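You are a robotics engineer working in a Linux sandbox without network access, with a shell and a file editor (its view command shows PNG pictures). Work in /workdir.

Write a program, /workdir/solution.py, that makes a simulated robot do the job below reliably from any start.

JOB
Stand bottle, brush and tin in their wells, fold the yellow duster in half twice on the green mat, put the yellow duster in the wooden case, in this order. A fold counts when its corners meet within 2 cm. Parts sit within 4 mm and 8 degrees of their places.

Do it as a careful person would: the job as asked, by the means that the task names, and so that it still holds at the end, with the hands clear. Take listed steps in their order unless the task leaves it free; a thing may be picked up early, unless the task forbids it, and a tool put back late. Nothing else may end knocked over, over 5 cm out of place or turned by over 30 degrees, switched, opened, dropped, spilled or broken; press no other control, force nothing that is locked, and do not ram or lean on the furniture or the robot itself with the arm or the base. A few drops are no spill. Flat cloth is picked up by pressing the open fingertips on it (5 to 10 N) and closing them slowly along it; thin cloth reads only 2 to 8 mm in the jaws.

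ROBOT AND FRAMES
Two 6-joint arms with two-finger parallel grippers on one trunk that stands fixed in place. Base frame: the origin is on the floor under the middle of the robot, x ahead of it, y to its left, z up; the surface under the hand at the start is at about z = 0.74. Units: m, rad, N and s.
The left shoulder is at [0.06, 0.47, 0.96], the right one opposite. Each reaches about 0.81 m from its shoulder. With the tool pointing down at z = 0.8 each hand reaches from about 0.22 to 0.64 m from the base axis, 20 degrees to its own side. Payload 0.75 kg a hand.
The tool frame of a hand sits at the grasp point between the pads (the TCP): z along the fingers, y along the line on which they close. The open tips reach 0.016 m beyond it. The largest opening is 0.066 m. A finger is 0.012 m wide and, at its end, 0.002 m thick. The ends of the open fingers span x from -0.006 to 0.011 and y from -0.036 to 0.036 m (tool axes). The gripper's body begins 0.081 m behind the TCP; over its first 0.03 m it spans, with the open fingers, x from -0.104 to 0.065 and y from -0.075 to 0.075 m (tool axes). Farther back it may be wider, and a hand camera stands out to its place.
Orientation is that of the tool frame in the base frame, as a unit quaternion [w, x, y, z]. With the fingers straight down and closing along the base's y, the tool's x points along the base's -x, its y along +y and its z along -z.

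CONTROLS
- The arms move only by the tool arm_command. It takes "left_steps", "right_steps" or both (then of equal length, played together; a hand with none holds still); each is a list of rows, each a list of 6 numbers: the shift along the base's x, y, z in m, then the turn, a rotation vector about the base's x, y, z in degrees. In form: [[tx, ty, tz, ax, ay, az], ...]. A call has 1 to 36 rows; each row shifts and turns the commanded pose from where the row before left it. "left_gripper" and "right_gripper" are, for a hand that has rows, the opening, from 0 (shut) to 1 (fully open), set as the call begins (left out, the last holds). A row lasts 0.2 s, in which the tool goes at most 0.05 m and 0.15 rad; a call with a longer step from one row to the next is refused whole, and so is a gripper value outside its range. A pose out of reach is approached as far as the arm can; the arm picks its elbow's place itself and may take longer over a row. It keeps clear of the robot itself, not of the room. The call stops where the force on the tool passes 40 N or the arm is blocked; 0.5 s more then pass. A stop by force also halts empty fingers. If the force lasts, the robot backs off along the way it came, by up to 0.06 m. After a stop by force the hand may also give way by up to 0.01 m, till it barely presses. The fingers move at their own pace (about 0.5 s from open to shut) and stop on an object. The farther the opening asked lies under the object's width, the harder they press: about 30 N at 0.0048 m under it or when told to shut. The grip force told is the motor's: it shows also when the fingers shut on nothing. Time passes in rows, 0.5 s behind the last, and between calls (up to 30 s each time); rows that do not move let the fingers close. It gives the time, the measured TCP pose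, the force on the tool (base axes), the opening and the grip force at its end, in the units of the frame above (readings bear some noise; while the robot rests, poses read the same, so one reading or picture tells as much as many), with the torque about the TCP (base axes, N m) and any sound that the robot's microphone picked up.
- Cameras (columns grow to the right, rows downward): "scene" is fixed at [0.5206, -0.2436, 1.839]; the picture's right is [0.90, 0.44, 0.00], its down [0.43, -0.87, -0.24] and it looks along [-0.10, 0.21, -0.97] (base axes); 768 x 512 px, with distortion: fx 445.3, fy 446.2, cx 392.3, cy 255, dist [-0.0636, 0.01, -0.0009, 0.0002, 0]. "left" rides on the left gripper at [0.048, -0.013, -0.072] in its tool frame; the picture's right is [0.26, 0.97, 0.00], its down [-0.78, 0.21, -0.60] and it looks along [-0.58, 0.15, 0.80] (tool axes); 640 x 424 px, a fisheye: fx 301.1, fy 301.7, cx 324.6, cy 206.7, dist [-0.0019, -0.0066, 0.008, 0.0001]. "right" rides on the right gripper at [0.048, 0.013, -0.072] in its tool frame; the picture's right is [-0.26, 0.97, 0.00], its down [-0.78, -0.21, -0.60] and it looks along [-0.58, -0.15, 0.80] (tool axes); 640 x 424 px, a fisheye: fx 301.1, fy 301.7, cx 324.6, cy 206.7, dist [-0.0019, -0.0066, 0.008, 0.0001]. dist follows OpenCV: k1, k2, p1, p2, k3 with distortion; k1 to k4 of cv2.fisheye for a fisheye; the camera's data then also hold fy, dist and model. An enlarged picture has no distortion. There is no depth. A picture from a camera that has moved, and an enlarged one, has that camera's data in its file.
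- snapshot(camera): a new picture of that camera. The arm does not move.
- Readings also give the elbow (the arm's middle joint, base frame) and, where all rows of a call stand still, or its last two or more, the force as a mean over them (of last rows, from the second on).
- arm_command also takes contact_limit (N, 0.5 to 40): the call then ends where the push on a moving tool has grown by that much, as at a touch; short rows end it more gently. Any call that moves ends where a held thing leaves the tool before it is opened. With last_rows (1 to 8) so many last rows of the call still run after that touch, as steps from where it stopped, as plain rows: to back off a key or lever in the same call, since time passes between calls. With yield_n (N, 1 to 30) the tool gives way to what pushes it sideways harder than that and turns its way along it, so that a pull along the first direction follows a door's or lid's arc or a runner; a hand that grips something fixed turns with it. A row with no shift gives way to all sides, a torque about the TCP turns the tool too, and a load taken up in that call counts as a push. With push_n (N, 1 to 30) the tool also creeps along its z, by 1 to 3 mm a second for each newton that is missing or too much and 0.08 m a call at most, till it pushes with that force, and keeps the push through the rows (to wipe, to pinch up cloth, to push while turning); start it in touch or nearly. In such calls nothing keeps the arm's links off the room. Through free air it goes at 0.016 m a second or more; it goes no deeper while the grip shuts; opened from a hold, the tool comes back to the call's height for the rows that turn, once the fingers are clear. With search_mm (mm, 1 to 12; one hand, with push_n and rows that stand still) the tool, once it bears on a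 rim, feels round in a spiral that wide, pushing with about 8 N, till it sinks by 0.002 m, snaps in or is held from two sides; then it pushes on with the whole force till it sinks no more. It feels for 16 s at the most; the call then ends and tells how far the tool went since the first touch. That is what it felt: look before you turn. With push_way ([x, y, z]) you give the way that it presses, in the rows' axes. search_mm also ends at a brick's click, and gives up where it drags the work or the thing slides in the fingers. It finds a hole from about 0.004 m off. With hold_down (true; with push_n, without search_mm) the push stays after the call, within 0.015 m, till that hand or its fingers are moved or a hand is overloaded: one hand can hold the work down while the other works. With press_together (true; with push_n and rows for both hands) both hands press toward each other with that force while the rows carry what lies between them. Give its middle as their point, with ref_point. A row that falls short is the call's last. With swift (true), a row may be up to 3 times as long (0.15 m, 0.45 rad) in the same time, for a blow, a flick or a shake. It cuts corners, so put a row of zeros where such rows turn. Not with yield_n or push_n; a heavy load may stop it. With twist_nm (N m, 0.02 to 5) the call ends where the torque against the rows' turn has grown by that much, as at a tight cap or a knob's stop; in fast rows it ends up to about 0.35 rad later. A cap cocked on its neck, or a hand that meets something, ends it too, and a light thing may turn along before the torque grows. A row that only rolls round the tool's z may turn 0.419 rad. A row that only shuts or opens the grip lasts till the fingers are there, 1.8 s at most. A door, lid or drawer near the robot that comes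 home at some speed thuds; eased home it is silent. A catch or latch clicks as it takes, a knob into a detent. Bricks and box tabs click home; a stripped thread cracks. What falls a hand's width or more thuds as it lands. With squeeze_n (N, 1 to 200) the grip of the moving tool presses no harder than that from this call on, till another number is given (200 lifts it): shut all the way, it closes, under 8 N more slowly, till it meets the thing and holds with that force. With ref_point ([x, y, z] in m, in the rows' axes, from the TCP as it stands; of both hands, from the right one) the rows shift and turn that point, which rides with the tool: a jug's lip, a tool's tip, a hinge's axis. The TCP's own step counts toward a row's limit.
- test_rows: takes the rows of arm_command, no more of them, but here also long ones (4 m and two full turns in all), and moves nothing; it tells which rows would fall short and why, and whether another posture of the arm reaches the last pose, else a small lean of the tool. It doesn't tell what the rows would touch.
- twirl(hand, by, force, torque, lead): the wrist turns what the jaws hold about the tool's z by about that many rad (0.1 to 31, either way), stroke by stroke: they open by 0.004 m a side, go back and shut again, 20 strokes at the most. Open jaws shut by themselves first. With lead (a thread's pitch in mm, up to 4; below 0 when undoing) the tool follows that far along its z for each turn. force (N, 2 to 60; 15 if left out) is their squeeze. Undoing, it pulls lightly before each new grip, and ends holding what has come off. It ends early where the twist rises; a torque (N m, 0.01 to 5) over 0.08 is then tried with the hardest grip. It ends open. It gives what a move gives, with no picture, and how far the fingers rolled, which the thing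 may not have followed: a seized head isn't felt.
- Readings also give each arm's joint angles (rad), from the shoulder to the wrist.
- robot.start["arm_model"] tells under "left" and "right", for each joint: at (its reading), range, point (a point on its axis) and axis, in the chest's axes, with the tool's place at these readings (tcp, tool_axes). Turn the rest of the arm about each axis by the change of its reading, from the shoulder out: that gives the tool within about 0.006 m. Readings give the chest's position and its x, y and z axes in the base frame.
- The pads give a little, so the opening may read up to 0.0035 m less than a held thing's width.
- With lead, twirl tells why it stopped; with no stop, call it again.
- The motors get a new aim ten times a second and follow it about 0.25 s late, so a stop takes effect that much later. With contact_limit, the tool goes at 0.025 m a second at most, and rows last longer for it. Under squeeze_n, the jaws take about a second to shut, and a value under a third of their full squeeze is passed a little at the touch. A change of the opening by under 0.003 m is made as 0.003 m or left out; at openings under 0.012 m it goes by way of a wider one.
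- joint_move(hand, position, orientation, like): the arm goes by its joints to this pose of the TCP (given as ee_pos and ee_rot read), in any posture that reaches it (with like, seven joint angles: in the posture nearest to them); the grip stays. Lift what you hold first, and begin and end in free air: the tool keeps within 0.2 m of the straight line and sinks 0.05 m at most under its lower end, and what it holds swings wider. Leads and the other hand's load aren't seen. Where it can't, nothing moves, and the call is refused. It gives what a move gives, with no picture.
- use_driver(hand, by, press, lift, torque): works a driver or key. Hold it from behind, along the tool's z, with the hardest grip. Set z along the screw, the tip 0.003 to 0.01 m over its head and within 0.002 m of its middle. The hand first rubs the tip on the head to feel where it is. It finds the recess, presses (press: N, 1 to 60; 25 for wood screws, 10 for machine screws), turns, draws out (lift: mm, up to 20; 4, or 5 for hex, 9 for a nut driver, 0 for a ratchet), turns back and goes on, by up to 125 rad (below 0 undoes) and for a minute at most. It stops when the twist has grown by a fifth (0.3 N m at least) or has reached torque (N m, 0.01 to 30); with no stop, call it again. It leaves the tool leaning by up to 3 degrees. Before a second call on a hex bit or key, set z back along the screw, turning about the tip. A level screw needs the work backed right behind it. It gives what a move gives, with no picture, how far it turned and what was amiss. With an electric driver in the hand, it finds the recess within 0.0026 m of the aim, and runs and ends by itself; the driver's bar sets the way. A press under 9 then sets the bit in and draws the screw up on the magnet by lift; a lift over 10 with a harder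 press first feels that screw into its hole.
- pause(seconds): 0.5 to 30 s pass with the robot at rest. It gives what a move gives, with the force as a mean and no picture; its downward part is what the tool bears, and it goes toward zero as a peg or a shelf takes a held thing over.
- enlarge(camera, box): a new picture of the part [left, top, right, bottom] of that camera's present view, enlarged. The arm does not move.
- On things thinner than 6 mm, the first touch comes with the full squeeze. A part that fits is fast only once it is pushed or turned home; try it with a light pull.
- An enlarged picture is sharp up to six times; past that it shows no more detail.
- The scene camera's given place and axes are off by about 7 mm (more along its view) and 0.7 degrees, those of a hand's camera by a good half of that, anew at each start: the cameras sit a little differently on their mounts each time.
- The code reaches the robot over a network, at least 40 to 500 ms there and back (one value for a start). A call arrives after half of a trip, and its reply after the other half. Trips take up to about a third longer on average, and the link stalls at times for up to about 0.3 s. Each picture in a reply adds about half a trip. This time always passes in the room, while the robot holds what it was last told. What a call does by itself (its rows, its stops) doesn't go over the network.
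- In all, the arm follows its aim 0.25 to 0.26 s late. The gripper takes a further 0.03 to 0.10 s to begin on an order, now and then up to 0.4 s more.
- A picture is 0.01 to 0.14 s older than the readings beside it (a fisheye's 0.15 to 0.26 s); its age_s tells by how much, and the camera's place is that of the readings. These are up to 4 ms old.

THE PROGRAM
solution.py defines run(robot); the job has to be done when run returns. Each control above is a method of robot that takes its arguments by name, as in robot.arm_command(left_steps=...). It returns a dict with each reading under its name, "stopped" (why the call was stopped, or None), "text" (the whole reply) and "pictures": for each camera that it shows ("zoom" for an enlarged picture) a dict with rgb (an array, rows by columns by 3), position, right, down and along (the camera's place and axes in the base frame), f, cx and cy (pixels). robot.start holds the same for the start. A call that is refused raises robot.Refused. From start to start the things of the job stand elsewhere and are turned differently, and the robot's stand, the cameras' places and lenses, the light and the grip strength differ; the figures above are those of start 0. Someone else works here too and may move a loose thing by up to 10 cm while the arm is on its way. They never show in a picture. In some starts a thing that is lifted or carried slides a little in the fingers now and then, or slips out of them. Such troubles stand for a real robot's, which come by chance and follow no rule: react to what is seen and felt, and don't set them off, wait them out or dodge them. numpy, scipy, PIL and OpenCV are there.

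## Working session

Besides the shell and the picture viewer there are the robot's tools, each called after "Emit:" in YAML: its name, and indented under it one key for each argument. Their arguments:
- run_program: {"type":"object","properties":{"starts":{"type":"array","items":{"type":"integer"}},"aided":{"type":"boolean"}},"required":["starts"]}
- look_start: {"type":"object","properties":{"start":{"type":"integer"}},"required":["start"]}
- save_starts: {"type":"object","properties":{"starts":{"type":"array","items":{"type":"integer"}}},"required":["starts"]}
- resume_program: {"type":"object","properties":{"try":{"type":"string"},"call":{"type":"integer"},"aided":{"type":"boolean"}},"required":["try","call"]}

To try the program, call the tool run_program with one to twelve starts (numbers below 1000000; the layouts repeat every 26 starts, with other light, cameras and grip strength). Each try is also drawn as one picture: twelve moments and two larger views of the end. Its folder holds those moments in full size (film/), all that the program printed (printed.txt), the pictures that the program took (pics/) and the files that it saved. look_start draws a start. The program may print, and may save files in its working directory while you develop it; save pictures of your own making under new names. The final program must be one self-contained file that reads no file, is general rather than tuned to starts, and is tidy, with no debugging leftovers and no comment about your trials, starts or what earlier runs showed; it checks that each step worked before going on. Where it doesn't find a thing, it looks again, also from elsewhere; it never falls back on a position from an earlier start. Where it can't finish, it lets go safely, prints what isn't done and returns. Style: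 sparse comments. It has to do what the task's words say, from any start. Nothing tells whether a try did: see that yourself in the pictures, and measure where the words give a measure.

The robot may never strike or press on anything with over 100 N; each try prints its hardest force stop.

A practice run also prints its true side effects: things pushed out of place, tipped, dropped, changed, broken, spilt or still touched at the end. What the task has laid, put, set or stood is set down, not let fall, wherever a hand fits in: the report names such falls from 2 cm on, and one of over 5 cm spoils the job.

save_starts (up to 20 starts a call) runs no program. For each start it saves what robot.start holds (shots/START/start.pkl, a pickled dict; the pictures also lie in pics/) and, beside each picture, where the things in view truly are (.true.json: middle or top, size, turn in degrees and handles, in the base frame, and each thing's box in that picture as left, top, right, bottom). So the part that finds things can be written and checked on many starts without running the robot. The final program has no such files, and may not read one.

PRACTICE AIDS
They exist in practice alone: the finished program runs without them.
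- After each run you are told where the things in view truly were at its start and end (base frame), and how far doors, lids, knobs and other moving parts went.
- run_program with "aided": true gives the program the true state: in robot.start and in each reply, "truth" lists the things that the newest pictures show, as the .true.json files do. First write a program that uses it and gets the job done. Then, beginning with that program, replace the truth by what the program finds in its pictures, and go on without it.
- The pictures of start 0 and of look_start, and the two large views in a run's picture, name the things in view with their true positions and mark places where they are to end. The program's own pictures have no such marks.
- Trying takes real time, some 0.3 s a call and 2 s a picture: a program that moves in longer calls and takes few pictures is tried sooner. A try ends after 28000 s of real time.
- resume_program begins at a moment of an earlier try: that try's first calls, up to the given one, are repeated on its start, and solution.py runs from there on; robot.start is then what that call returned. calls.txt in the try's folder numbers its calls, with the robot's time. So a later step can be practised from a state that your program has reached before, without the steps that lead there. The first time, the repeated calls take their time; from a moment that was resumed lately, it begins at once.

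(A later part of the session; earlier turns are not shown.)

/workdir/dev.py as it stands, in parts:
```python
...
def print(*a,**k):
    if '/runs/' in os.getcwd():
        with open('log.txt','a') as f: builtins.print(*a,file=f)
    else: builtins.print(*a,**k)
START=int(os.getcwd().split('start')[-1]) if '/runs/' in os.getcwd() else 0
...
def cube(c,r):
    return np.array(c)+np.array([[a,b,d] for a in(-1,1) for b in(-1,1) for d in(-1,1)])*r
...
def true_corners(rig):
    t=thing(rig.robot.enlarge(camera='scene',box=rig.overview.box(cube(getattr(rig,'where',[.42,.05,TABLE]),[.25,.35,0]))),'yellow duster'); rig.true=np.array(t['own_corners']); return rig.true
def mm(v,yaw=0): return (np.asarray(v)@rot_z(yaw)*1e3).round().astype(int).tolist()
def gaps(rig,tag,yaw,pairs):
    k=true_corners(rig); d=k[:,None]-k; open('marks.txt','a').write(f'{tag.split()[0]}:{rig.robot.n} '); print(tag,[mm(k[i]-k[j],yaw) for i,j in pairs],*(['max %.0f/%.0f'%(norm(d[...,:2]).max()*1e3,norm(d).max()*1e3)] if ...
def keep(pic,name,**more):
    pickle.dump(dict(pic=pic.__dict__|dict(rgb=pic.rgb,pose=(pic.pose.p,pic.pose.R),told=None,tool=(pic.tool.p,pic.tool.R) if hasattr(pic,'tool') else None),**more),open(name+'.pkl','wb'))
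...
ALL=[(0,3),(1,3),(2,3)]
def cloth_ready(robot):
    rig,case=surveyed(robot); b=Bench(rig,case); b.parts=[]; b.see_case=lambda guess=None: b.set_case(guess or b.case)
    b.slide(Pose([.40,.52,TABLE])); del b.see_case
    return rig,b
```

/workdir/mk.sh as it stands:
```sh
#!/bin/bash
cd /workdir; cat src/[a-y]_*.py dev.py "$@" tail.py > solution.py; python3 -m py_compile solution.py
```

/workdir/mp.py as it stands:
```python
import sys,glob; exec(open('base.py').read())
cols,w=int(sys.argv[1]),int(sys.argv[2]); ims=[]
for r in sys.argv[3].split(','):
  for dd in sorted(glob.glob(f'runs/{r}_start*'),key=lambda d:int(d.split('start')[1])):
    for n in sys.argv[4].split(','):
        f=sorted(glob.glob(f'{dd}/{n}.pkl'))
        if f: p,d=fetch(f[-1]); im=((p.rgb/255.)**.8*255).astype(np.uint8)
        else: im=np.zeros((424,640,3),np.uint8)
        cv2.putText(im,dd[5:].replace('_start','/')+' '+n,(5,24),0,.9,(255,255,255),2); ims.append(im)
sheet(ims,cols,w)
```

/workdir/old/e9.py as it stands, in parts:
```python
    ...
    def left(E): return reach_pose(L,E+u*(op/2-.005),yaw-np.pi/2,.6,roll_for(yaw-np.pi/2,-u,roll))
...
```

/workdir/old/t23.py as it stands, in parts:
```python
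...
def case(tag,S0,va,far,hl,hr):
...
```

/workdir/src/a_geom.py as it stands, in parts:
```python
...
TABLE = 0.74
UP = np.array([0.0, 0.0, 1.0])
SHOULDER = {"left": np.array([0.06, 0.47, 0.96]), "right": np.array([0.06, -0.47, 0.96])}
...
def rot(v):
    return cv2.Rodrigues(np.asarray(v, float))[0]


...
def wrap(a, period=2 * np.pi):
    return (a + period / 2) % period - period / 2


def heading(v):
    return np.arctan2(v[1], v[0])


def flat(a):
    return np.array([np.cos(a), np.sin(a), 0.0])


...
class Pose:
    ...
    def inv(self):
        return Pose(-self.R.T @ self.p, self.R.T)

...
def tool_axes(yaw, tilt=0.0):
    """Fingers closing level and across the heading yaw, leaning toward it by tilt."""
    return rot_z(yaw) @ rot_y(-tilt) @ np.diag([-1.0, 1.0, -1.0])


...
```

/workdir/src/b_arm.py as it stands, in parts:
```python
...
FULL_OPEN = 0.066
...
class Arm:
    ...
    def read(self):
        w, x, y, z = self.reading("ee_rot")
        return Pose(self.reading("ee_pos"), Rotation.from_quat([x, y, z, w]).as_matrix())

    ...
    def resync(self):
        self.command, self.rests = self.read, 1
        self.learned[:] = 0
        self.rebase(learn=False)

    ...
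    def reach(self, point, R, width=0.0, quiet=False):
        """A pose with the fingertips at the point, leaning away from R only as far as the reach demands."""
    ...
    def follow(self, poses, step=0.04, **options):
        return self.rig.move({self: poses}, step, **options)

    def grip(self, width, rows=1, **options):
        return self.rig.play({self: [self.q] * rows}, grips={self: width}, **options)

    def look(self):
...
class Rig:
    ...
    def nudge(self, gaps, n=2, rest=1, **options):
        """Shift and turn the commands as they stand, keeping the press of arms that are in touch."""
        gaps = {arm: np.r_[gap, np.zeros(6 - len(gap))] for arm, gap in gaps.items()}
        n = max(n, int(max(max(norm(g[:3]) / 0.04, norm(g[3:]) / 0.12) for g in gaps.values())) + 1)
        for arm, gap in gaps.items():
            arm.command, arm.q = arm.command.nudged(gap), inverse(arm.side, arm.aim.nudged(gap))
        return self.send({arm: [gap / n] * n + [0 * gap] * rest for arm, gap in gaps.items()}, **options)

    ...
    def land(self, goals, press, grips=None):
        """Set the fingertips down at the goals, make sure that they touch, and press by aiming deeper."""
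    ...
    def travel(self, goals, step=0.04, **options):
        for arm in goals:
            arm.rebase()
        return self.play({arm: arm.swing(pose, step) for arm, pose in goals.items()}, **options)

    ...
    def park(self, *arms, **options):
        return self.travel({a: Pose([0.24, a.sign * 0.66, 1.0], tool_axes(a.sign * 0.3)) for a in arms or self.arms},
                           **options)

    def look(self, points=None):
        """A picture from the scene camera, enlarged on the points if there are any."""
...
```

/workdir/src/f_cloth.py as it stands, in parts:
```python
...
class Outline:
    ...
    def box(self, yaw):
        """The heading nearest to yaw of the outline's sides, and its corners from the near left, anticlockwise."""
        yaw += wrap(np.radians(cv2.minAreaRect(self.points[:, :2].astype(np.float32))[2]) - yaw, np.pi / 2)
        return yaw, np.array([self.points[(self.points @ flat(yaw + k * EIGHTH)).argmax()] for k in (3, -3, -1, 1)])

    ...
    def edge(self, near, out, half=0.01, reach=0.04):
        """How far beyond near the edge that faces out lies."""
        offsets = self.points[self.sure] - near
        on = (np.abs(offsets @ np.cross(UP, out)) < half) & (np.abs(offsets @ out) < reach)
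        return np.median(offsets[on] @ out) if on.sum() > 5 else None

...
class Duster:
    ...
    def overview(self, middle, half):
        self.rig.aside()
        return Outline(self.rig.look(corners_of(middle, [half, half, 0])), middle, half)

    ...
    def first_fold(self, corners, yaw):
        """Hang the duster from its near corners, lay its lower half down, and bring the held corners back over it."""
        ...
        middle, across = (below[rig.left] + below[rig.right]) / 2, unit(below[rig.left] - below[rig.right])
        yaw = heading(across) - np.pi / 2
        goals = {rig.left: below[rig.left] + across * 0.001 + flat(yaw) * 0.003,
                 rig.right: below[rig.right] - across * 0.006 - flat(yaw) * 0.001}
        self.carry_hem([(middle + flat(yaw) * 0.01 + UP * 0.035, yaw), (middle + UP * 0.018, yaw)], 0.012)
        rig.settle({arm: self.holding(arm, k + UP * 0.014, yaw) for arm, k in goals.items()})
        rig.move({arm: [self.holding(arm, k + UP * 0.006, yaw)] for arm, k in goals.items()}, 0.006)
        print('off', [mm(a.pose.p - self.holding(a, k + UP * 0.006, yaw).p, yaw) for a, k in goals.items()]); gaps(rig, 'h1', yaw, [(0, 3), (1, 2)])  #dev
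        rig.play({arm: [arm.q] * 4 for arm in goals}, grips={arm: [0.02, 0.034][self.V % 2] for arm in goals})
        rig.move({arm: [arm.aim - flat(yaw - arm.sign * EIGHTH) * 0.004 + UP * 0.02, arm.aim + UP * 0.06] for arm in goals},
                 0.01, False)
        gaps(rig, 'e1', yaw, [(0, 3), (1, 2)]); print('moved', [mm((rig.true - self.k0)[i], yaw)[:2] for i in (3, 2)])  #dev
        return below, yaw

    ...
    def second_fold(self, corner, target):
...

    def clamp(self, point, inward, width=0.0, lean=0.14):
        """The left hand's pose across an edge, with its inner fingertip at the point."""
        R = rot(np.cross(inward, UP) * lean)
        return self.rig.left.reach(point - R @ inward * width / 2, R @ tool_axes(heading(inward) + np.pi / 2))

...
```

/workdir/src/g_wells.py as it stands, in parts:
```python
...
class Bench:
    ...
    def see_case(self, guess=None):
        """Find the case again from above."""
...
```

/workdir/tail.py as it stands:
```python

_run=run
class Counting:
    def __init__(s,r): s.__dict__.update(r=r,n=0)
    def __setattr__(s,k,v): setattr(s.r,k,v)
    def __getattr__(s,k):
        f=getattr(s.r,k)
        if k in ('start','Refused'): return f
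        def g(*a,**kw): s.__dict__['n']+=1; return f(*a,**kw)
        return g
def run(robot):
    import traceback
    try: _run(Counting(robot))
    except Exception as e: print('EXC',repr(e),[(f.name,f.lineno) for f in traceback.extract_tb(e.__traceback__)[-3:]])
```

```bash
cd /workdir && cp src/f_cloth.py old/f_cloth_122.py && python3 - <<'E'
s=open('src/f_cloth.py').read()
s=s.replace("[0.02, 0.034][self.V % 2]","0.034")
i=s.index("    def clamp(self")
s=s[:i]+'''    def clamp(self, point, inward, width=0.0, lean=0.17, side=1):
        """The left hand's pose across an edge, with its inner fingertip at the point."""
        R = rot(np.cross(inward, UP) * lean)
        return self.rig.left.reach(point - R @ inward * width / 2, R @ tool_axes(heading(inward) + side * np.pi / 2))

    def sweep_up(self, point, inward, width, side):
        """The inner fingertip stays at the point while the outer one sweeps the edge up against it."""
        rig, arm = self.rig, self.rig.left
        rig.land({arm: self.clamp(point + UP * width * 0.17, inward, width, 0.17, side)}, {arm: 0.003})
        for opening in [*np.linspace(width, 0.009, 6)[1:], 0.0]:
            ahead = (point - arm.tip) @ inward - max(opening, 0.004) / 2 + 0.001
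            rig.nudge({arm: inward * np.clip(ahead, 0, 0.008)}, 2, 1, grips={arm: opening})
        rig.nudge({arm: np.zeros(3)}, 2, 0)
        arm.resync()

    def stow(self, edge, s, case):
        """Pinch the middle of the folded edge and lay the duster into the case."""
        rig, arm = self.rig, self.rig.left
        V = self.V % 3
        depth, width, side = 0.02, 0.033, 1 if V == 2 else -1
        if V == 2:
            s = flat(heading(s) - max(0, wrap(heading(s) - heading(edge - s * 0.04 - SHOULDER['left'])) + np.pi / 2 - 2.72))
        rig.travel({arm: self.clamp(edge + s * (depth - 0.01) + UP * 0.05, s, width, 0.17, side)}, grips={arm: width}, rest=1)
        outline = self.outline(arm, edge)
        point = edge + s * (depth - ((outline and outline.edge(edge, -s, 0.02)) or 0))
        keep(self.pic, 'before3')  #dev
        self.sweep_up(point, s, width, side)
        keep(arm.look(), 'shut3'); gaps(rig, 'shut %.1f' % (arm.width * 1e3), heading(s), ALL)  #dev
        way, middle = case.R[:, 1], case @ [-0.03, 0, 0]
        if V == 2:
            arm.follow([self.clamp(point - s * 0.005 + UP * 0.02, s), self.clamp(point - s * 0.03 + UP * 0.045, s, 0, 0.45)],
                       0.01, free=False, holding=True)
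            route = [(-0.22, 0.05, 0.45), (-0.12, 0.06, 0.45), (0.0, 0.06, 0.45), (0.045, 0.045, 0.35), (0.056, 0.016, 0.2)]
            arm.follow([self.clamp(middle + way * ahead + UP * high, -way, 0, lean) for ahead, high, lean in route], 0.015,
                       holding=True, rest=1)
            way = -way
        else:
            lean = [0.17, 0.55][V]
            route = [(0, 0.015), (0.008, 0.03), (0.03, 0.06), (0.06, 0.1), (0.08, 0.17)]
            arm.follow([self.clamp(point + s * a + UP * h, s, 0, np.interp(h, [0, 0.06], [0.17, lean]), side) for a, h in route],
                       0.012, free=False, holding=True)
            keep(rig.look(cube(point + s * .08 + UP * .1, [.11, .11, 0])), 'hang')  #dev
            end = middle - way * 0.052
            arm.follow([self.clamp(end + way * 0.125 + UP * 0.175, way, 0, lean, side)], 0.02, holding=True, rest=2)
            route = [(0.115, 0.13), (0.078, 0.09), (0.038, 0.055), (0.01, 0.03), (0, 0.016)]
            arm.follow([self.clamp(end + way * a + UP * h, way, 0, np.interp(h, [0.016, 0.06], [0.2, lean]), side) for a, h in route],
                       0.01, holding=True, rest=1)
        keep(arm.look(), 'in'); gaps(rig, 'in %.1f' % (arm.width * 1e3), heading(way), ALL)  #dev
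        arm.grip(0.018, 5)
        arm.follow([arm.aim + UP * 0.02, arm.aim + UP * 0.09], 0.01)
        gaps(rig, 'CASE', heading(way), ALL); print(mm(case.inv() @ rig.true[2])[:2])  #dev
'''
open('src/f_cloth.py','w').write(s)
E
cat > e48.py <<'E'
def fix(d,G,s,v):
    rig=d.rig; L=rig.left
    k=true_corners(rig)
    rig.travel({L:L.reach(G+(v-s)*.03+UP*.08,tool_axes(heading(v-s),.1))},grips={L:FULL_OPEN},rest=1); keep(L.look(),'top',true=k,G=G,s=s,v=v)
Duster.fix=fix
def run(robot):
    rig,b=cloth_ready(robot); d=Duster(rig); L,R=rig.arms; b.see_case(); d.V=[2,3,10,22,0,13,5,28,7,29,36,39,48,16,25,8,24,6,14,34].index(START); print('V',d.V%3)
    yaw,k=d.overview(np.array([.5,-.17,TABLE]),.33).box(0)
    below,yaw=d.first_fold(k,yaw)
    yaw,k=d.overview((below[L]+below[R])/2+flat(yaw)*.06,.22).box(yaw)
    G,s,v=d.second_fold(k[1],k[0]); m=G+(v-s)*.065
    o=d.overview(m,.12); gaps(rig,'MAT',heading(s),ALL); keep(rig.look(cube(m,[.11,.11,0])),'mat',true=rig.true,G=G,s=s,v=v)
    yaw,k=o.box(heading(s)); rig.where=[.45,.3,TABLE]
    s=flat(yaw); e=(k[0]+k[1])/2; e=e-s*(o.edge(e,-s,.02) or 0)
    d.stow(e,s,b.case); rig.park(L); rig.travel({R:Pose([.35,-.1,.9],tool_axes(.5))}); keep(rig.look(cube(b.case.p,[.17,.17,0])),'case')
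E
./mk.sh e48.py
```

```text
(no output)
```

Emit:
run_program:
  starts: [2,3,10,22,0,13,5,28,7,29,36,39]
  aided: true

```text
start 2: the program ran to its end; ended at 219 s after 140 calls; force stops 1, the hardest at 40 N; side effects: none; picture: runs/123_start2/film.png
truly, at the start (base frame, m): fluid bottle middle [0.62, 0.411, 0.782], turned -1.0 degrees; record brush middle [0.516, 0.405, 0.759], turned -2.0 degrees; putty tin middle [0.314, 0.382, 0.757], turned -145.0 degrees; yellow duster middle [0.555, -0.097, 0.74], its own corners [[0.384, 0.004, 0.741], [0.474, -0.271, 0.741], [0.717, -0.196, 0.741], [0.627, 0.078, 0.743]], 100% lying open; green mat top [0.435, 0.07, 0.74], turned 90.0 degrees; wooden case top [0.496, 0.21, 0.745], turned -90.0 degrees
truly, at the end (base frame, m): fluid bottle middle [0.621, 0.438, 0.782], turned -40.0 degrees; record brush middle [0.42, 0.641, 0.759], turned 0.0 degrees; putty tin middle [0.245, 0.42, 0.757], turned -32.0 degrees; yellow duster middle [0.368, 0.524, 0.751], its own corners [[0.316, 0.593, 0.757], [0.321, 0.599, 0.756], [0.315, 0.603, 0.759], [0.321, 0.575, 0.745]], 27% lying open; green mat top [0.435, 0.07, 0.74], turned 90.0 degrees; wooden case top [0.367, 0.521, 0.745], turned -90.0 degrees; wooden case middle [0.396, 0.521, 0.755], turned -90.0 degrees; scrap tray middle [0.49, -0.4, 0.752], turned -90.0 degrees

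start 3: the program ran to its end; ended at 216 s after 137 calls; force stops 2, the hardest at 40 N; side effects: none; picture: runs/123_start3/film.png
truly, at the start (base frame, m): fluid bottle middle [0.598, 0.371, 0.782], turned 158.0 degrees; record brush middle [0.685, 0.352, 0.759], turned 141.0 degrees; putty tin middle [0.308, 0.308, 0.757], turned 151.0 degrees; yellow duster middle [0.498, -0.175, 0.74], its own corners [[0.372, -0.02, 0.741], [0.362, -0.309, 0.741], [0.615, -0.323, 0.741], [0.625, -0.035, 0.743]], 100% lying open; green mat top [0.435, 0.02, 0.74], turned 90.0 degrees; wooden case top [0.496, 0.16, 0.745], turned -90.0 degrees
truly, at the end (base frame, m): fluid bottle middle [0.584, 0.5, 0.782], turned 41.0 degrees; record brush middle [0.685, 0.352, 0.759], turned 141.0 degrees; putty tin middle [0.273, 0.323, 0.757], turned -173.0 degrees; yellow duster middle [0.382, 0.534, 0.761], its own corners [[0.422, 0.49, 0.749], [0.467, 0.538, 0.763], [0.291, 0.569, 0.746], [0.341, 0.588, 0.745]], 26% lying open; green mat top [0.435, 0.02, 0.74], turned 90.0 degrees; wooden case top [0.367, 0.521, 0.745], turned -91.0 degrees; wooden case middle [0.396, 0.52, 0.755], turned -91.0 degrees; scrap tray middle [0.49, -0.45, 0.752], turned -90.0 degrees

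start 10: the program ran to its end; ended at 206 s after 132 calls; force stops 1, the hardest at 40 N; side effects: none; picture: runs/123_start10/film.png
truly, at the start (base frame, m): fluid bottle middle [0.644, 0.43, 0.782], turned 54.0 degrees; record brush middle [0.479, 0.422, 0.759], turned 15.0 degrees; putty tin middle [0.575, 0.385, 0.757], turned -39.0 degrees; yellow duster middle [0.55, -0.104, 0.74], its own corners [[0.44, 0.063, 0.741], [0.401, -0.224, 0.741], [0.651, -0.264, 0.741], [0.691, 0.022, 0.743]], 100% lying open; green mat top [0.435, 0.07, 0.74], turned 90.0 degrees; wooden case top [0.496, 0.21, 0.745], turned -90.0 degrees; wooden case middle [0.525, 0.21, 0.755], turned -90.0 degrees
truly, at the end (base frame, m): fluid bottle middle [0.644, 0.43, 0.782], turned 54.0 degrees; record brush middle [0.405, 0.649, 0.759], turned -21.0 degrees; putty tin middle [0.535, 0.634, 0.757], turned 164.0 degrees; yellow duster middle [0.386, 0.515, 0.749], its own corners [[0.445, 0.449, 0.749], [0.459, 0.459, 0.751], [0.459, 0.461, 0.752], [0.445, 0.449, 0.746]], 28% lying open; green mat top [0.435, 0.07, 0.74], turned 90.0 degrees; wooden case top [0.373, 0.514, 0.745], turned -92.0 degrees; wooden case middle [0.402, 0.513, 0.755], turned -92.0 degrees; scrap tray middle [0.49, -0.4, 0.752], turned -90.0 degrees

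start 22: the program ran to its end; ended at 197 s after 134 calls; force stops 1, the hardest at 40 N; side effects: none; picture: runs/123_start22/film.png
truly, at the start (base frame, m): fluid bottle middle [0.701, 0.239, 0.782], turned -169.0 degrees; record brush middle [0.372, 0.361, 0.759], turned 133.0 degrees; putty tin middle [0.455, 0.34, 0.757], turned 44.0 degrees; yellow duster middle [0.549, -0.145, 0.74], its own corners [[0.435, 0.018, 0.741], [0.403, -0.27, 0.741], [0.655, -0.303, 0.741], [0.686, -0.015, 0.743]], 100% lying open; green mat top [0.435, 0.02, 0.74], turned 90.0 degrees; wooden case top [0.496, 0.16, 0.745], turned -90.0 degrees; wooden case middle [0.525, 0.16, 0.755], turned -90.0 degrees
truly, at the end (base frame, m): fluid bottle middle [0.701, 0.239, 0.782], turned -169.0 degrees; record brush middle [0.255, 0.589, 0.759], turned -101.0 degrees; putty tin middle [0.368, 0.665, 0.757], turned 3.0 degrees; yellow duster middle [0.382, 0.511, 0.753], its own corners [[0.333, 0.578, 0.746], [0.323, 0.583, 0.754], [0.302, 0.558, 0.746], [0.328, 0.563, 0.745]], 27% lying open; wooden case top [0.376, 0.518, 0.745], turned -91.0 degrees; wooden case middle [0.405, 0.517, 0.755], turned -91.0 degrees; scrap tray middle [0.49, -0.45, 0.752], turned -90.0 degrees

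start 0: the program ran to its end; ended at 239 s after 134 calls; force stops 0; side effects: none; picture: runs/123_start0/film.png
truly, at the start (base frame, m): fluid bottle middle [0.514, 0.292, 0.782], turned -84.0 degrees; record brush middle [0.303, 0.301, 0.759], turned 68.0 degrees; putty tin middle [0.591, 0.306, 0.757], turned -131.0 degrees; yellow duster middle [0.525, -0.204, 0.74], its own corners [[0.407, -0.043, 0.741], [0.382, -0.331, 0.741], [0.634, -0.359, 0.741], [0.659, -0.071, 0.743]], 100% lying open; green mat top [0.435, -0.03, 0.74], turned 90.0 degrees; wooden case top [0.496, 0.11, 0.745], turned -90.0 degrees; wooden case middle [0.525, 0.11, 0.755], turned -90.0 degrees
truly, at the end (base frame, m): fluid bottle middle [0.465, 0.648, 0.782], turned 41.0 degrees; record brush middle [0.262, 0.329, 0.759], turned 101.0 degrees; putty tin middle [0.566, 0.54, 0.757], turned 90.0 degrees; yellow duster middle [0.355, 0.533, 0.758], its own corners [[0.299, 0.596, 0.746], [0.29, 0.594, 0.752], [0.27, 0.569, 0.746], [0.321, 0.571, 0.746]], 25% lying open; green mat top [0.435, -0.03, 0.74], turned 90.0 degrees; wooden case top [0.354, 0.53, 0.745], turned -91.0 degrees; wooden case middle [0.383, 0.529, 0.755], turned -91.0 degrees

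start 13: the program ran to its end; ended at 251 s after 131 calls; force stops 0; side effects: none; picture: runs/123_start13/film.png
truly, at the start (base frame, m): fluid bottle middle [0.661, 0.303, 0.782], turned -94.0 degrees; record brush middle [0.467, 0.367, 0.759], turned -27.0 degrees; putty tin middle [0.346, 0.286, 0.757], turned -169.0 degrees; yellow duster middle [0.499, -0.167, 0.74], its own corners [[0.367, -0.018, 0.741], [0.369, -0.307, 0.741], [0.622, -0.31, 0.741], [0.62, -0.021, 0.743]], 100% lying open; green mat top [0.435, 0.02, 0.74], turned 90.0 degrees; wooden case top [0.496, 0.16, 0.745], turned -90.0 degrees; wooden case middle [0.525, 0.16, 0.755], turned -90.0 degrees
truly, at the end (base frame, m): fluid bottle middle [0.661, 0.303, 0.782], turned -94.0 degrees; record brush middle [0.383, 0.658, 0.759], turned -23.0 degrees; putty tin middle [0.279, 0.323, 0.757], turned -58.0 degrees; yellow duster middle [0.387, 0.516, 0.748], its own corners [[0.445, 0.445, 0.747], [0.453, 0.448, 0.759], [0.44, 0.451, 0.756], [0.437, 0.444, 0.746]], 28% lying open; green mat top [0.435, 0.02, 0.74], turned 90.0 degrees; wooden case top [0.371, 0.516, 0.745], turned -92.0 degrees; wooden case middle [0.4, 0.515, 0.755], turned -92.0 degrees; scrap tray middle [0.49, -0.45, 0.752], turned -90.0 degrees

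start 5: the program ran to its end; ended at 239 s after 132 calls; force stops 1, the hardest at 40 N; side effects: none; picture: runs/123_start5/film.png
truly, at the start (base frame, m): fluid bottle middle [0.699, 0.239, 0.782], turned 128.0 degrees; record brush middle [0.219, 0.2, 0.759], turned -72.0 degrees; putty tin middle [0.565, 0.284, 0.757], turned -22.0 degrees; yellow duster middle [0.568, -0.205, 0.74], its own corners [[0.402, -0.096, 0.741], [0.479, -0.374, 0.741], [0.725, -0.312, 0.741], [0.648, -0.034, 0.743]], 100% lying open; green mat top [0.435, -0.03, 0.74], turned 90.0 degrees; wooden case top [0.496, 0.11, 0.745], turned -90.0 degrees; wooden case middle [0.525, 0.11, 0.755], turned -90.0 degrees
truly, at the end (base frame, m): fluid bottle middle [0.699, 0.239, 0.782], turned 128.0 degrees; record brush middle [0.219, 0.2, 0.759], turned -72.0 degrees; yellow duster middle [0.375, 0.521, 0.751], its own corners [[0.321, 0.594, 0.747], [0.318, 0.593, 0.753], [0.309, 0.588, 0.748], [0.321, 0.576, 0.745]], 27% lying open; green mat top [0.435, -0.03, 0.74], turned 90.0 degrees; wooden case top [0.374, 0.52, 0.745], turned -91.0 degrees; wooden case middle [0.403, 0.52, 0.755], turned -91.0 degrees; scrap tray middle [0.49, -0.5, 0.752], turned -90.0 degrees

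start 28: the program ran to its end; ended at 196 s after 133 calls; force stops 1, the hardest at 40 N; side effects: none; picture: runs/123_start28/film.png
truly, at the start (base frame, m): fluid bottle middle [0.62, 0.411, 0.782], turned -1.0 degrees; record brush middle [0.516, 0.405, 0.759], turned -2.0 degrees; putty tin middle [0.314, 0.382, 0.757], turned -145.0 degrees; yellow duster middle [0.555, -0.097, 0.74], its own corners [[0.384, 0.004, 0.741], [0.474, -0.27, 0.741], [0.717, -0.196, 0.741], [0.627, 0.078, 0.743]], 100% lying open; green mat top [0.435, 0.07, 0.74], turned 90.0 degrees; wooden case top [0.496, 0.21, 0.745], turned -90.0 degrees; wooden case middle [0.525, 0.21, 0.755], turned -90.0 degrees
truly, at the end (base frame, m): fluid bottle middle [0.619, 0.44, 0.782], turned -38.0 degrees; record brush middle [0.418, 0.641, 0.759], turned 1.0 degrees; putty tin middle [0.247, 0.418, 0.757], turned -35.0 degrees; yellow duster middle [0.371, 0.521, 0.757], its own corners [[0.318, 0.583, 0.745], [0.322, 0.593, 0.757], [0.305, 0.584, 0.746], [0.338, 0.566, 0.745]], 26% lying open; green mat top [0.435, 0.07, 0.74], turned 90.0 degrees; wooden case top [0.367, 0.52, 0.745], turned -89.0 degrees; wooden case middle [0.396, 0.52, 0.755], turned -89.0 degrees; scrap tray middle [0.49, -0.4, 0.752], turned -90.0 degrees

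start 7: the program ran to its end; ended at 207 s after 141 calls; force stops 1, the hardest at 40 N; side effects: none; picture: runs/123_start7/film.png
truly, at the start (base frame, m): fluid bottle middle [0.598, 0.258, 0.782], turned -57.0 degrees; record brush middle [0.428, 0.308, 0.759], turned -35.0 degrees; putty tin middle [0.57, 0.319, 0.757], turned -83.0 degrees; yellow duster middle [0.516, -0.206, 0.74], its own corners [[0.422, -0.03, 0.741], [0.356, -0.311, 0.741], [0.602, -0.375, 0.741], [0.668, -0.093, 0.743]], 100% lying open; green mat top [0.435, -0.03, 0.74], turned 90.0 degrees; wooden case top [0.496, 0.11, 0.745], turned -90.0 degrees; wooden case middle [0.525, 0.11, 0.755], turned -90.0 degrees
truly, at the end (base frame, m): fluid bottle middle [0.583, 0.491, 0.782], turned 88.0 degrees; record brush middle [0.32, 0.646, 0.759], turned -1.0 degrees; yellow duster middle [0.38, 0.528, 0.748], its own corners [[0.442, 0.457, 0.751], [0.453, 0.467, 0.752], [0.449, 0.478, 0.753], [0.432, 0.457, 0.746]], 28% lying open; green mat top [0.435, -0.03, 0.74], turned 90.0 degrees; wooden case top [0.364, 0.524, 0.745], turned -91.0 degrees; wooden case middle [0.393, 0.524, 0.755], turned -91.0 degrees

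start 29: the program ran to its end; ended at 206 s after 133 calls; force stops 2, the hardest at 40 N; side effects: none; picture: runs/123_start29/film.png
truly, at the start (base frame, m): fluid bottle middle [0.598, 0.371, 0.782], turned 158.0 degrees; record brush middle [0.685, 0.352, 0.759], turned 141.0 degrees; putty tin middle [0.308, 0.308, 0.757], turned 151.0 degrees; yellow duster middle [0.498, -0.175, 0.74], its own corners [[0.372, -0.02, 0.741], [0.362, -0.309, 0.741], [0.615, -0.323, 0.741], [0.625, -0.035, 0.743]], 100% lying open; green mat top [0.435, 0.02, 0.74], turned 90.0 degrees; wooden case top [0.496, 0.16, 0.745], turned -90.0 degrees
truly, at the end (base frame, m): fluid bottle middle [0.584, 0.504, 0.782], turned 34.0 degrees; record brush middle [0.685, 0.352, 0.759], turned 141.0 degrees; putty tin middle [0.275, 0.324, 0.757], turned -170.0 degrees; yellow duster middle [0.371, 0.518, 0.752], its own corners [[0.307, 0.588, 0.747], [0.329, 0.593, 0.755], [0.309, 0.58, 0.748], [0.313, 0.57, 0.746]], 26% lying open; green mat top [0.435, 0.02, 0.74], turned 90.0 degrees; wooden case top [0.365, 0.52, 0.745], turned -91.0 degrees; wooden case middle [0.394, 0.52, 0.755], turned -91.0 degrees; scrap tray middle [0.49, -0.45, 0.752], turned -90.0 degrees

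start 36: the program ran to its end; ended at 223 s after 130 calls; force stops 0; side effects: none; picture: runs/123_start36/film.png
truly, at the start (base frame, m): fluid bottle middle [0.644, 0.43, 0.782], turned 54.0 degrees; record brush middle [0.479, 0.422, 0.759], turned 15.0 degrees; putty tin middle [0.575, 0.385, 0.757], turned -39.0 degrees; yellow duster middle [0.55, -0.104, 0.74], its own corners [[0.44, 0.063, 0.741], [0.401, -0.224, 0.741], [0.651, -0.264, 0.741], [0.691, 0.022, 0.743]], 100% lying open; green mat top [0.435, 0.07, 0.74], turned 90.0 degrees; wooden case top [0.496, 0.21, 0.745], turned -90.0 degrees; wooden case middle [0.525, 0.21, 0.755], turned -90.0 degrees
truly, at the end (base frame, m): fluid bottle middle [0.644, 0.43, 0.782], turned 54.0 degrees; record brush middle [0.402, 0.651, 0.759], turned -19.0 degrees; putty tin middle [0.534, 0.635, 0.757], turned 159.0 degrees; yellow duster middle [0.375, 0.521, 0.758], its own corners [[0.388, 0.465, 0.746], [0.439, 0.47, 0.746], [0.364, 0.595, 0.774], [0.342, 0.581, 0.747]], 22% lying open; green mat top [0.435, 0.07, 0.74], turned 90.0 degrees; wooden case top [0.374, 0.514, 0.745], turned -91.0 degrees; wooden case middle [0.403, 0.513, 0.755], turned -91.0 degrees; scrap tray middle [0.49, -0.4, 0.752], turned -90.0 degrees

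start 39: the program ran to its end; ended at 193 s after 132 calls; force stops 1, the hardest at 40 N; side effects: none; picture: runs/123_start39/film.png
truly, at the start (base frame, m): fluid bottle middle [0.661, 0.303, 0.782], turned -94.0 degrees; record brush middle [0.467, 0.367, 0.759], turned -27.0 degrees; putty tin middle [0.346, 0.286, 0.757], turned -169.0 degrees; yellow duster middle [0.499, -0.167, 0.74], its own corners [[0.367, -0.018, 0.741], [0.369, -0.307, 0.741], [0.622, -0.31, 0.741], [0.62, -0.021, 0.743]], 100% lying open; green mat top [0.435, 0.02, 0.74], turned 90.0 degrees; wooden case top [0.496, 0.16, 0.745], turned -90.0 degrees; wooden case middle [0.525, 0.16, 0.755], turned -90.0 degrees
truly, at the end (base frame, m): fluid bottle middle [0.661, 0.303, 0.782], turned -94.0 degrees; record brush middle [0.385, 0.663, 0.759], turned -22.0 degrees; putty tin middle [0.28, 0.321, 0.757], turned -60.0 degrees; yellow duster middle [0.384, 0.517, 0.749], its own corners [[0.443, 0.447, 0.747], [0.452, 0.453, 0.755], [0.447, 0.459, 0.754], [0.44, 0.449, 0.746]], 28% lying open; green mat top [0.435, 0.02, 0.74], turned 90.0 degrees; wooden case top [0.372, 0.517, 0.745], turned -91.0 degrees; wooden case middle [0.401, 0.516, 0.755], turned -91.0 degrees; scrap tray middle [0.49, -0.45, 0.752], turned -90.0 degrees
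```

```bash
cd /workdir; for s in 2 22 5 29 3 0 28 36 10 13 7 39; do echo "== $s $(grep -E '^V' runs/123_start$s/log.txt)"; grep -E '^(e1|MAT|shut|CASE)' runs/123_start$s/log.txt | tr '\n' ' '; echo; done; python3 mp.py 6 320 123 mat,case
```

```text
== 2 V 0
e1 [[-3, -15, 4], [21, -1, 5]] MAT [[-12, 5, 1], [4, 9, 6], [-5, 14, 7]] max 17/18 shut 6.3 [[-10, 5, 0], [0, 9, 6], [-6, 15, 7]] max 16/17 CASE [[18, 5, 12], [24, 1, 11], [28, 7, 14]] max 29/32 
== 22 V 0
e1 [[5, -7, 2], [6, 8, 1]] MAT [[-4, 1, 0], [6, 8, 9], [-1, 2, 7]] max 12/15 shut 5.0 [[-4, 1, 0], [-1, 10, 8], [-11, 10, 8]] max 15/17 CASE [[15, -5, 1], [20, 5, 9], [-6, 26, 1]] max 37/37 
== 5 V 0
e1 [[-1, -14, 7], [9, 1, 5]] MAT [[-7, 0, 1], [9, 10, 8], [-3, 16, 2]] max 18/20 shut 3.7 [[-7, 2, 0], [1, 11, 9], [-8, 18, 2]] max 20/20 CASE [[18, 0, 2], [17, 3, 8], [12, 12, 3]] max 18/19 
== 29 V 0
e1 [[11, 4, 4], [-3, 12, 3]] MAT [[8, -1, 1], [0, 4, 9], [-3, -5, 5]] max 11/12 shut 2.3 [[9, -3, 2], [-2, -5, 10], [-6, -13, 7]] max 18/19 CASE [[18, 6, 1], [23, -16, 9], [10, 4, 2]] max 28/29 
== 3 V 1
e1 [[6, -1, 6], [4, 8, 1]] MAT [[16, -3, 3], [6, 7, 16], [-4, -3, 5]] max 20/20 shut 2.0 [[17, -1, 2], [11, 10, 13], [-16, 10, 8]] max 36/36 CASE [[-96, -83, 4], [-48, -127, 18], [-20, 50, 1]] max 179/180 
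== 0 V 1
e1 [[5, -8, 8], [10, 6, 2]] MAT [[-3, -5, 3], [-8, 9, 6], [-7, 6, 6]] max 15/16 shut 6.7 [[-3, -4, 3], [-9, 10, 9], [-32, 26, 3]] max 42/42 CASE [[24, 23, 0], [22, 32, 6], [-3, 51, 0]] max 51/51 
== 28 V 1
e1 [[-5, -5, 7], [9, 2, 4]] MAT [[4, 8, 0], [8, 2, 4], [6, 4, 5]] max 9/9 shut 2.9 [[4, 7, 0], [6, 2, 3], [3, 6, 5]] max 8/9 CASE [[17, 20, 0], [27, 16, 12], [18, 33, 1]] max 38/38 
== 36 V 1
e1 [[0, 1, 9], [2, 12, 2]] MAT [[14, -2, 4], [1, 6, 12], [2, -8, 8]] max 15/17 shut 2.0 [[16, -2, 4], [4, 6, 12], [2, -6, 8]] max 16/17 CASE [[-115, -48, -1], [-109, -99, -1], [14, -22, 27]] max 147/148 
== 10 V 2
e1 [[4, -4, 2], [4, 7, 1]] MAT [[0, 1, 1], [-3, 15, 7], [-3, 10, 6]] max 15/16 shut 2.9 [[1, 0, 2], [-8, 10, 7], [-5, 6, 6]] max 14/15 CASE [[0, 0, 3], [-10, 14, 5], [-12, 14, 6]] max 18/19 
== 13 V 2
e1 [[5, -5, 3], [4, 7, 1]] MAT [[5, 4, 1], [6, 12, 12], [5, -5, 8]] max 17/18 shut 3.2 [[3, 5, 1], [0, 10, 14], [4, -4, 9]] max 15/17 CASE [[-1, 8, 1], [-4, 16, 13], [-7, 3, 10]] max 16/21 
== 7 V 2
e1 [[6, -6, 19], [-10, 19, 3]] MAT [[6, 1, 7], [-3, 13, 12], [-6, 3, 8]] max 14/18 shut 3.4 [[7, 3, 8], [-5, 12, 10], [-10, 1, 8]] max 17/17 CASE [[0, 10, 5], [-10, 21, 6], [-21, 17, 7]] max 27/28 
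== 39 V 2
e1 [[1, -2, 4], [3, 5, 5]] MAT [[3, 2, 0], [2, 10, 11], [-2, 0, 6]] max 11/15 shut 8.8 [[4, 3, 0], [1, 11, 11], [-3, 1, 7]] max 11/16 CASE [[2, 3, 1], [-4, 12, 9], [-10, 7, 8]] max 13/16 
```

View /workdir/v/a.png

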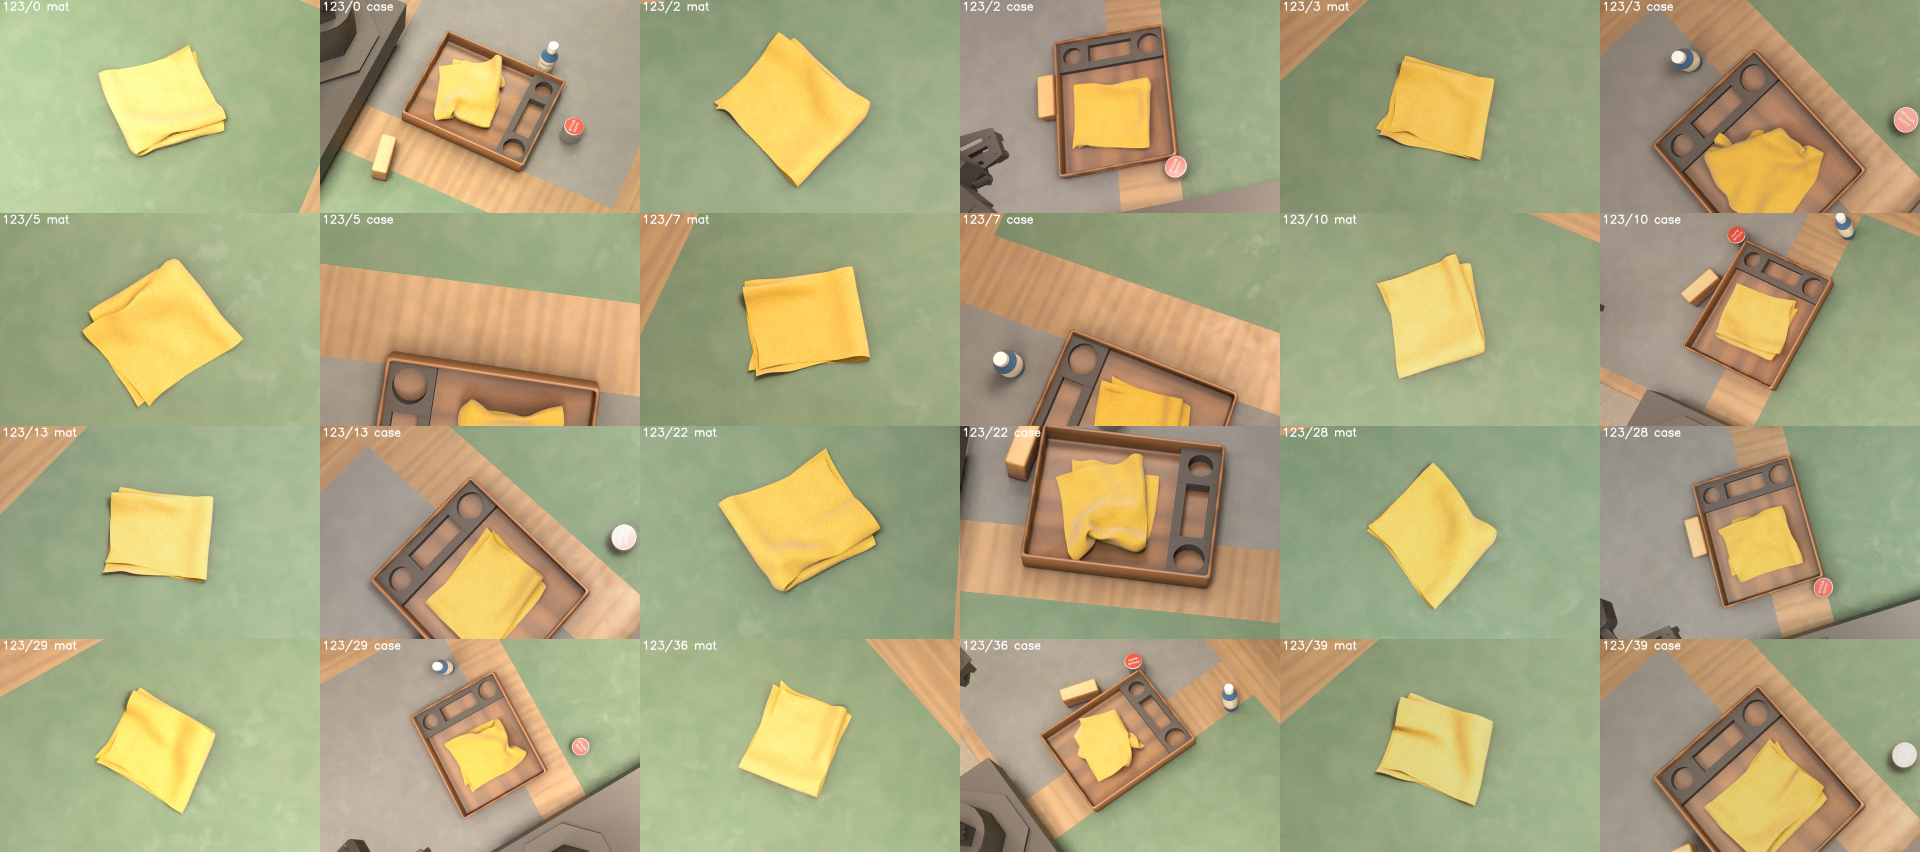

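```bash
cd /workdir && grep -l -E "carried" runs/*/log.txt | tr '\n' ' ' | sed 's/runs\///g; s/\/log.txt//g'; echo; grep -E "SLIP|left the tool" runs/0[0-7]*/log.txt | cut -c1-150 | grep -v -E "^runs/0(7[0-9])" | head -50; cat p2.py
```

```text
039_start14 039_start16 039_start18 039_start24 039_start25 039_start6 040_start0 040_start14 040_start24 040_start3 040_start8 041_start0 041_start24 041_start8 042_start0 042_start24 042_start8 046_start0 046_start8 047_start0 047_start24 047_start8 048_start10 048_start13 048_start14 048_start16 048_start18 048_start2 048_start22 048_start25 048_start3 048_start5 048_start6 048_start7 049_start10 049_start16 050_start10 050_start13 050_start16 050_start6 051_start10 051_start14 051_start25 051_start7 052_start10 052_start2 052_start22 052_start3 053_start10 053_start2 053_start22 053_start3 
runs/011_start13/log.txt:lift r t 96.7 [ 0.39  -0.284  0.776] err [ 0.5  2.6 -0. ] [ 0.3 -0.4  0.2] F [-0.4, 0.9, 0.2] w 0.0 stopped in row 2 (right h
runs/011_start143/log.txt:STOP stopped in row 4 (left hand): the held thing left the tool; the commanded pose is now the measured one
runs/011_start39/log.txt:lift r t 79.1 [ 0.39  -0.285  0.773] err [-1.6  0.8 -2.6] [-0.2  0.   0.3] F [-1.2, -1.2, -0.7] w 0.0 stopped in row 2 (right
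runs/016_start28/log.txt:STOP stopped in row 11 (left hand): the held thing left the tool; the commanded pose is now the measured one
runs/016_start8/log.txt:STOP stopped in row 2 (right hand): the held thing left the tool; the commanded pose is now the measured one
runs/017_start34/log.txt:STOP stopped in row 2 (right hand): the held thing left the tool; the commanded pose is now the measured one
runs/018_start22/log.txt:STOP stopped in row 16 (right hand): the held thing left the tool; the commanded pose is now the measured one
runs/018_start22/log.txt:STOP stopped in row 18 (left hand): the held thing left the tool; the commanded pose is now the measured one
runs/019_start28/log.txt:STOP stopped in row 5 (right hand): the held thing left the tool; the commanded pose is now the measured one
runs/020_start10/log.txt:STOP stopped in row 4 (right hand): the held thing left the tool; the commanded pose is now the measured one
runs/020_start34/log.txt:STOP stopped in row 16 (left hand): the held thing left the tool; the commanded pose is now the measured one
runs/022_start13/log.txt:STOP stopped in row 5 (left hand): the held thing left the tool; the commanded pose is now the measured one
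runs/025_start3/log.txt:STOP stopped in row 6 (left hand): the held thing left the tool; the commanded pose is now the measured one
runs/027_start3/log.txt:STOP stopped in row 18 (right hand): the held thing left the tool; the commanded pose is now the measured one
runs/029_start36/log.txt:STOP stopped in row 3 (right hand): the held thing left the tool; the commanded pose is now the measured one
runs/029_start36/log.txt:STOP stopped in row 1 (right hand): the held thing left the tool; the commanded pose is now the measured one
runs/029_start39/log.txt:STOP stopped in row 12 (right hand): the held thing left the tool; the commanded pose is now the measured one
runs/031_start10/log.txt:STOP stopped in row 3 (left hand): the held thing left the tool; the commanded pose is now the measured one
runs/031_start13/log.txt:STOP stopped in row 2 (left hand): the held thing left the tool; the commanded pose is now the measured one
runs/031_start3/log.txt:STOP stopped in row 3 (right hand): the held thing left the tool; the commanded pose is now the measured one
runs/031_start3/log.txt:STOP stopped in row 3 (left hand): the held thing left the tool; the commanded pose is now the measured one
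runs/031_start36/log.txt:STOP stopped in row 3 (left hand): the held thing left the tool; the commanded pose is now the measured one
runs/031_start39/log.txt:STOP stopped in row 3 (left hand): the held thing left the tool; the commanded pose is now the measured one
runs/031_start48/log.txt:STOP stopped in row 3 (left hand): the held thing left the tool; the commanded pose is now the measured one
runs/032_start36/log.txt:STOP stopped in row 3 (right hand): the held thing left the tool; the commanded pose is now the measured one
runs/038_start28/log.txt:STOP row 3 (right hand): the held thing left the tool; the commanded pose is now the
runs/039_start24/log.txt:STOP row 6 (left hand): the held thing left the tool; the commanded pose is now the 
runs/040_start0/log.txt:STOP row 1 (left hand): the held thing left the tool; the commanded pose is now the 
runs/040_start3/log.txt:STOP row 5 (left hand): the held thing left the tool; the commanded pose is now the 
runs/048_start18/log.txt:STOP row 1 (left hand): the held thing left the tool; the commanded pose is now the 
runs/048_start18/log.txt:SLIPPED T[-220, -76, 5]/0
runs/048_start18/log.txt:STOP row 9 (left hand): the held thing left the tool; the commanded pose is now the 
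runs/048_start18/log.txt:SLIPPED T[-133, -26, 31]/90
runs/051_start7/log.txt:STOP row 6 (left hand): the held thing left the tool; the commanded pose is now the 
runs/051_start7/log.txt:SLIPPED T[1, -256, 9]/90
def run(robot):
    rig,case=surveyed(robot); b=Bench(rig,case); b.see_case(); b.locate(b.parts)
    goal=b.working_place(); print('work',mm(goal.p)[:2])
    def retry(f,p):
        for _ in range(3):
            try: return f()
            except Slipped as e:
                print('SLIPPED',check(b,p)); b.arm.grip(.066,2); b.rise(); b.locate([p])
    for p in b.in_the_way(goal): retry(lambda:b.put_aside(p,b.free_spot(p,goal)),p)
    b.slide(goal)
    for p in b.parts: retry(lambda:b.insert(p),p)
    rig.park()

    r=robot.snapshot(camera='scene'); c=tcase(r); print('END',[(mm((c@p.well).p-tpose(t,p.name).p)[2],t['tilt']) for p in b.parts for t in [thing(r,NAMES[p.name])] if t and c])
```

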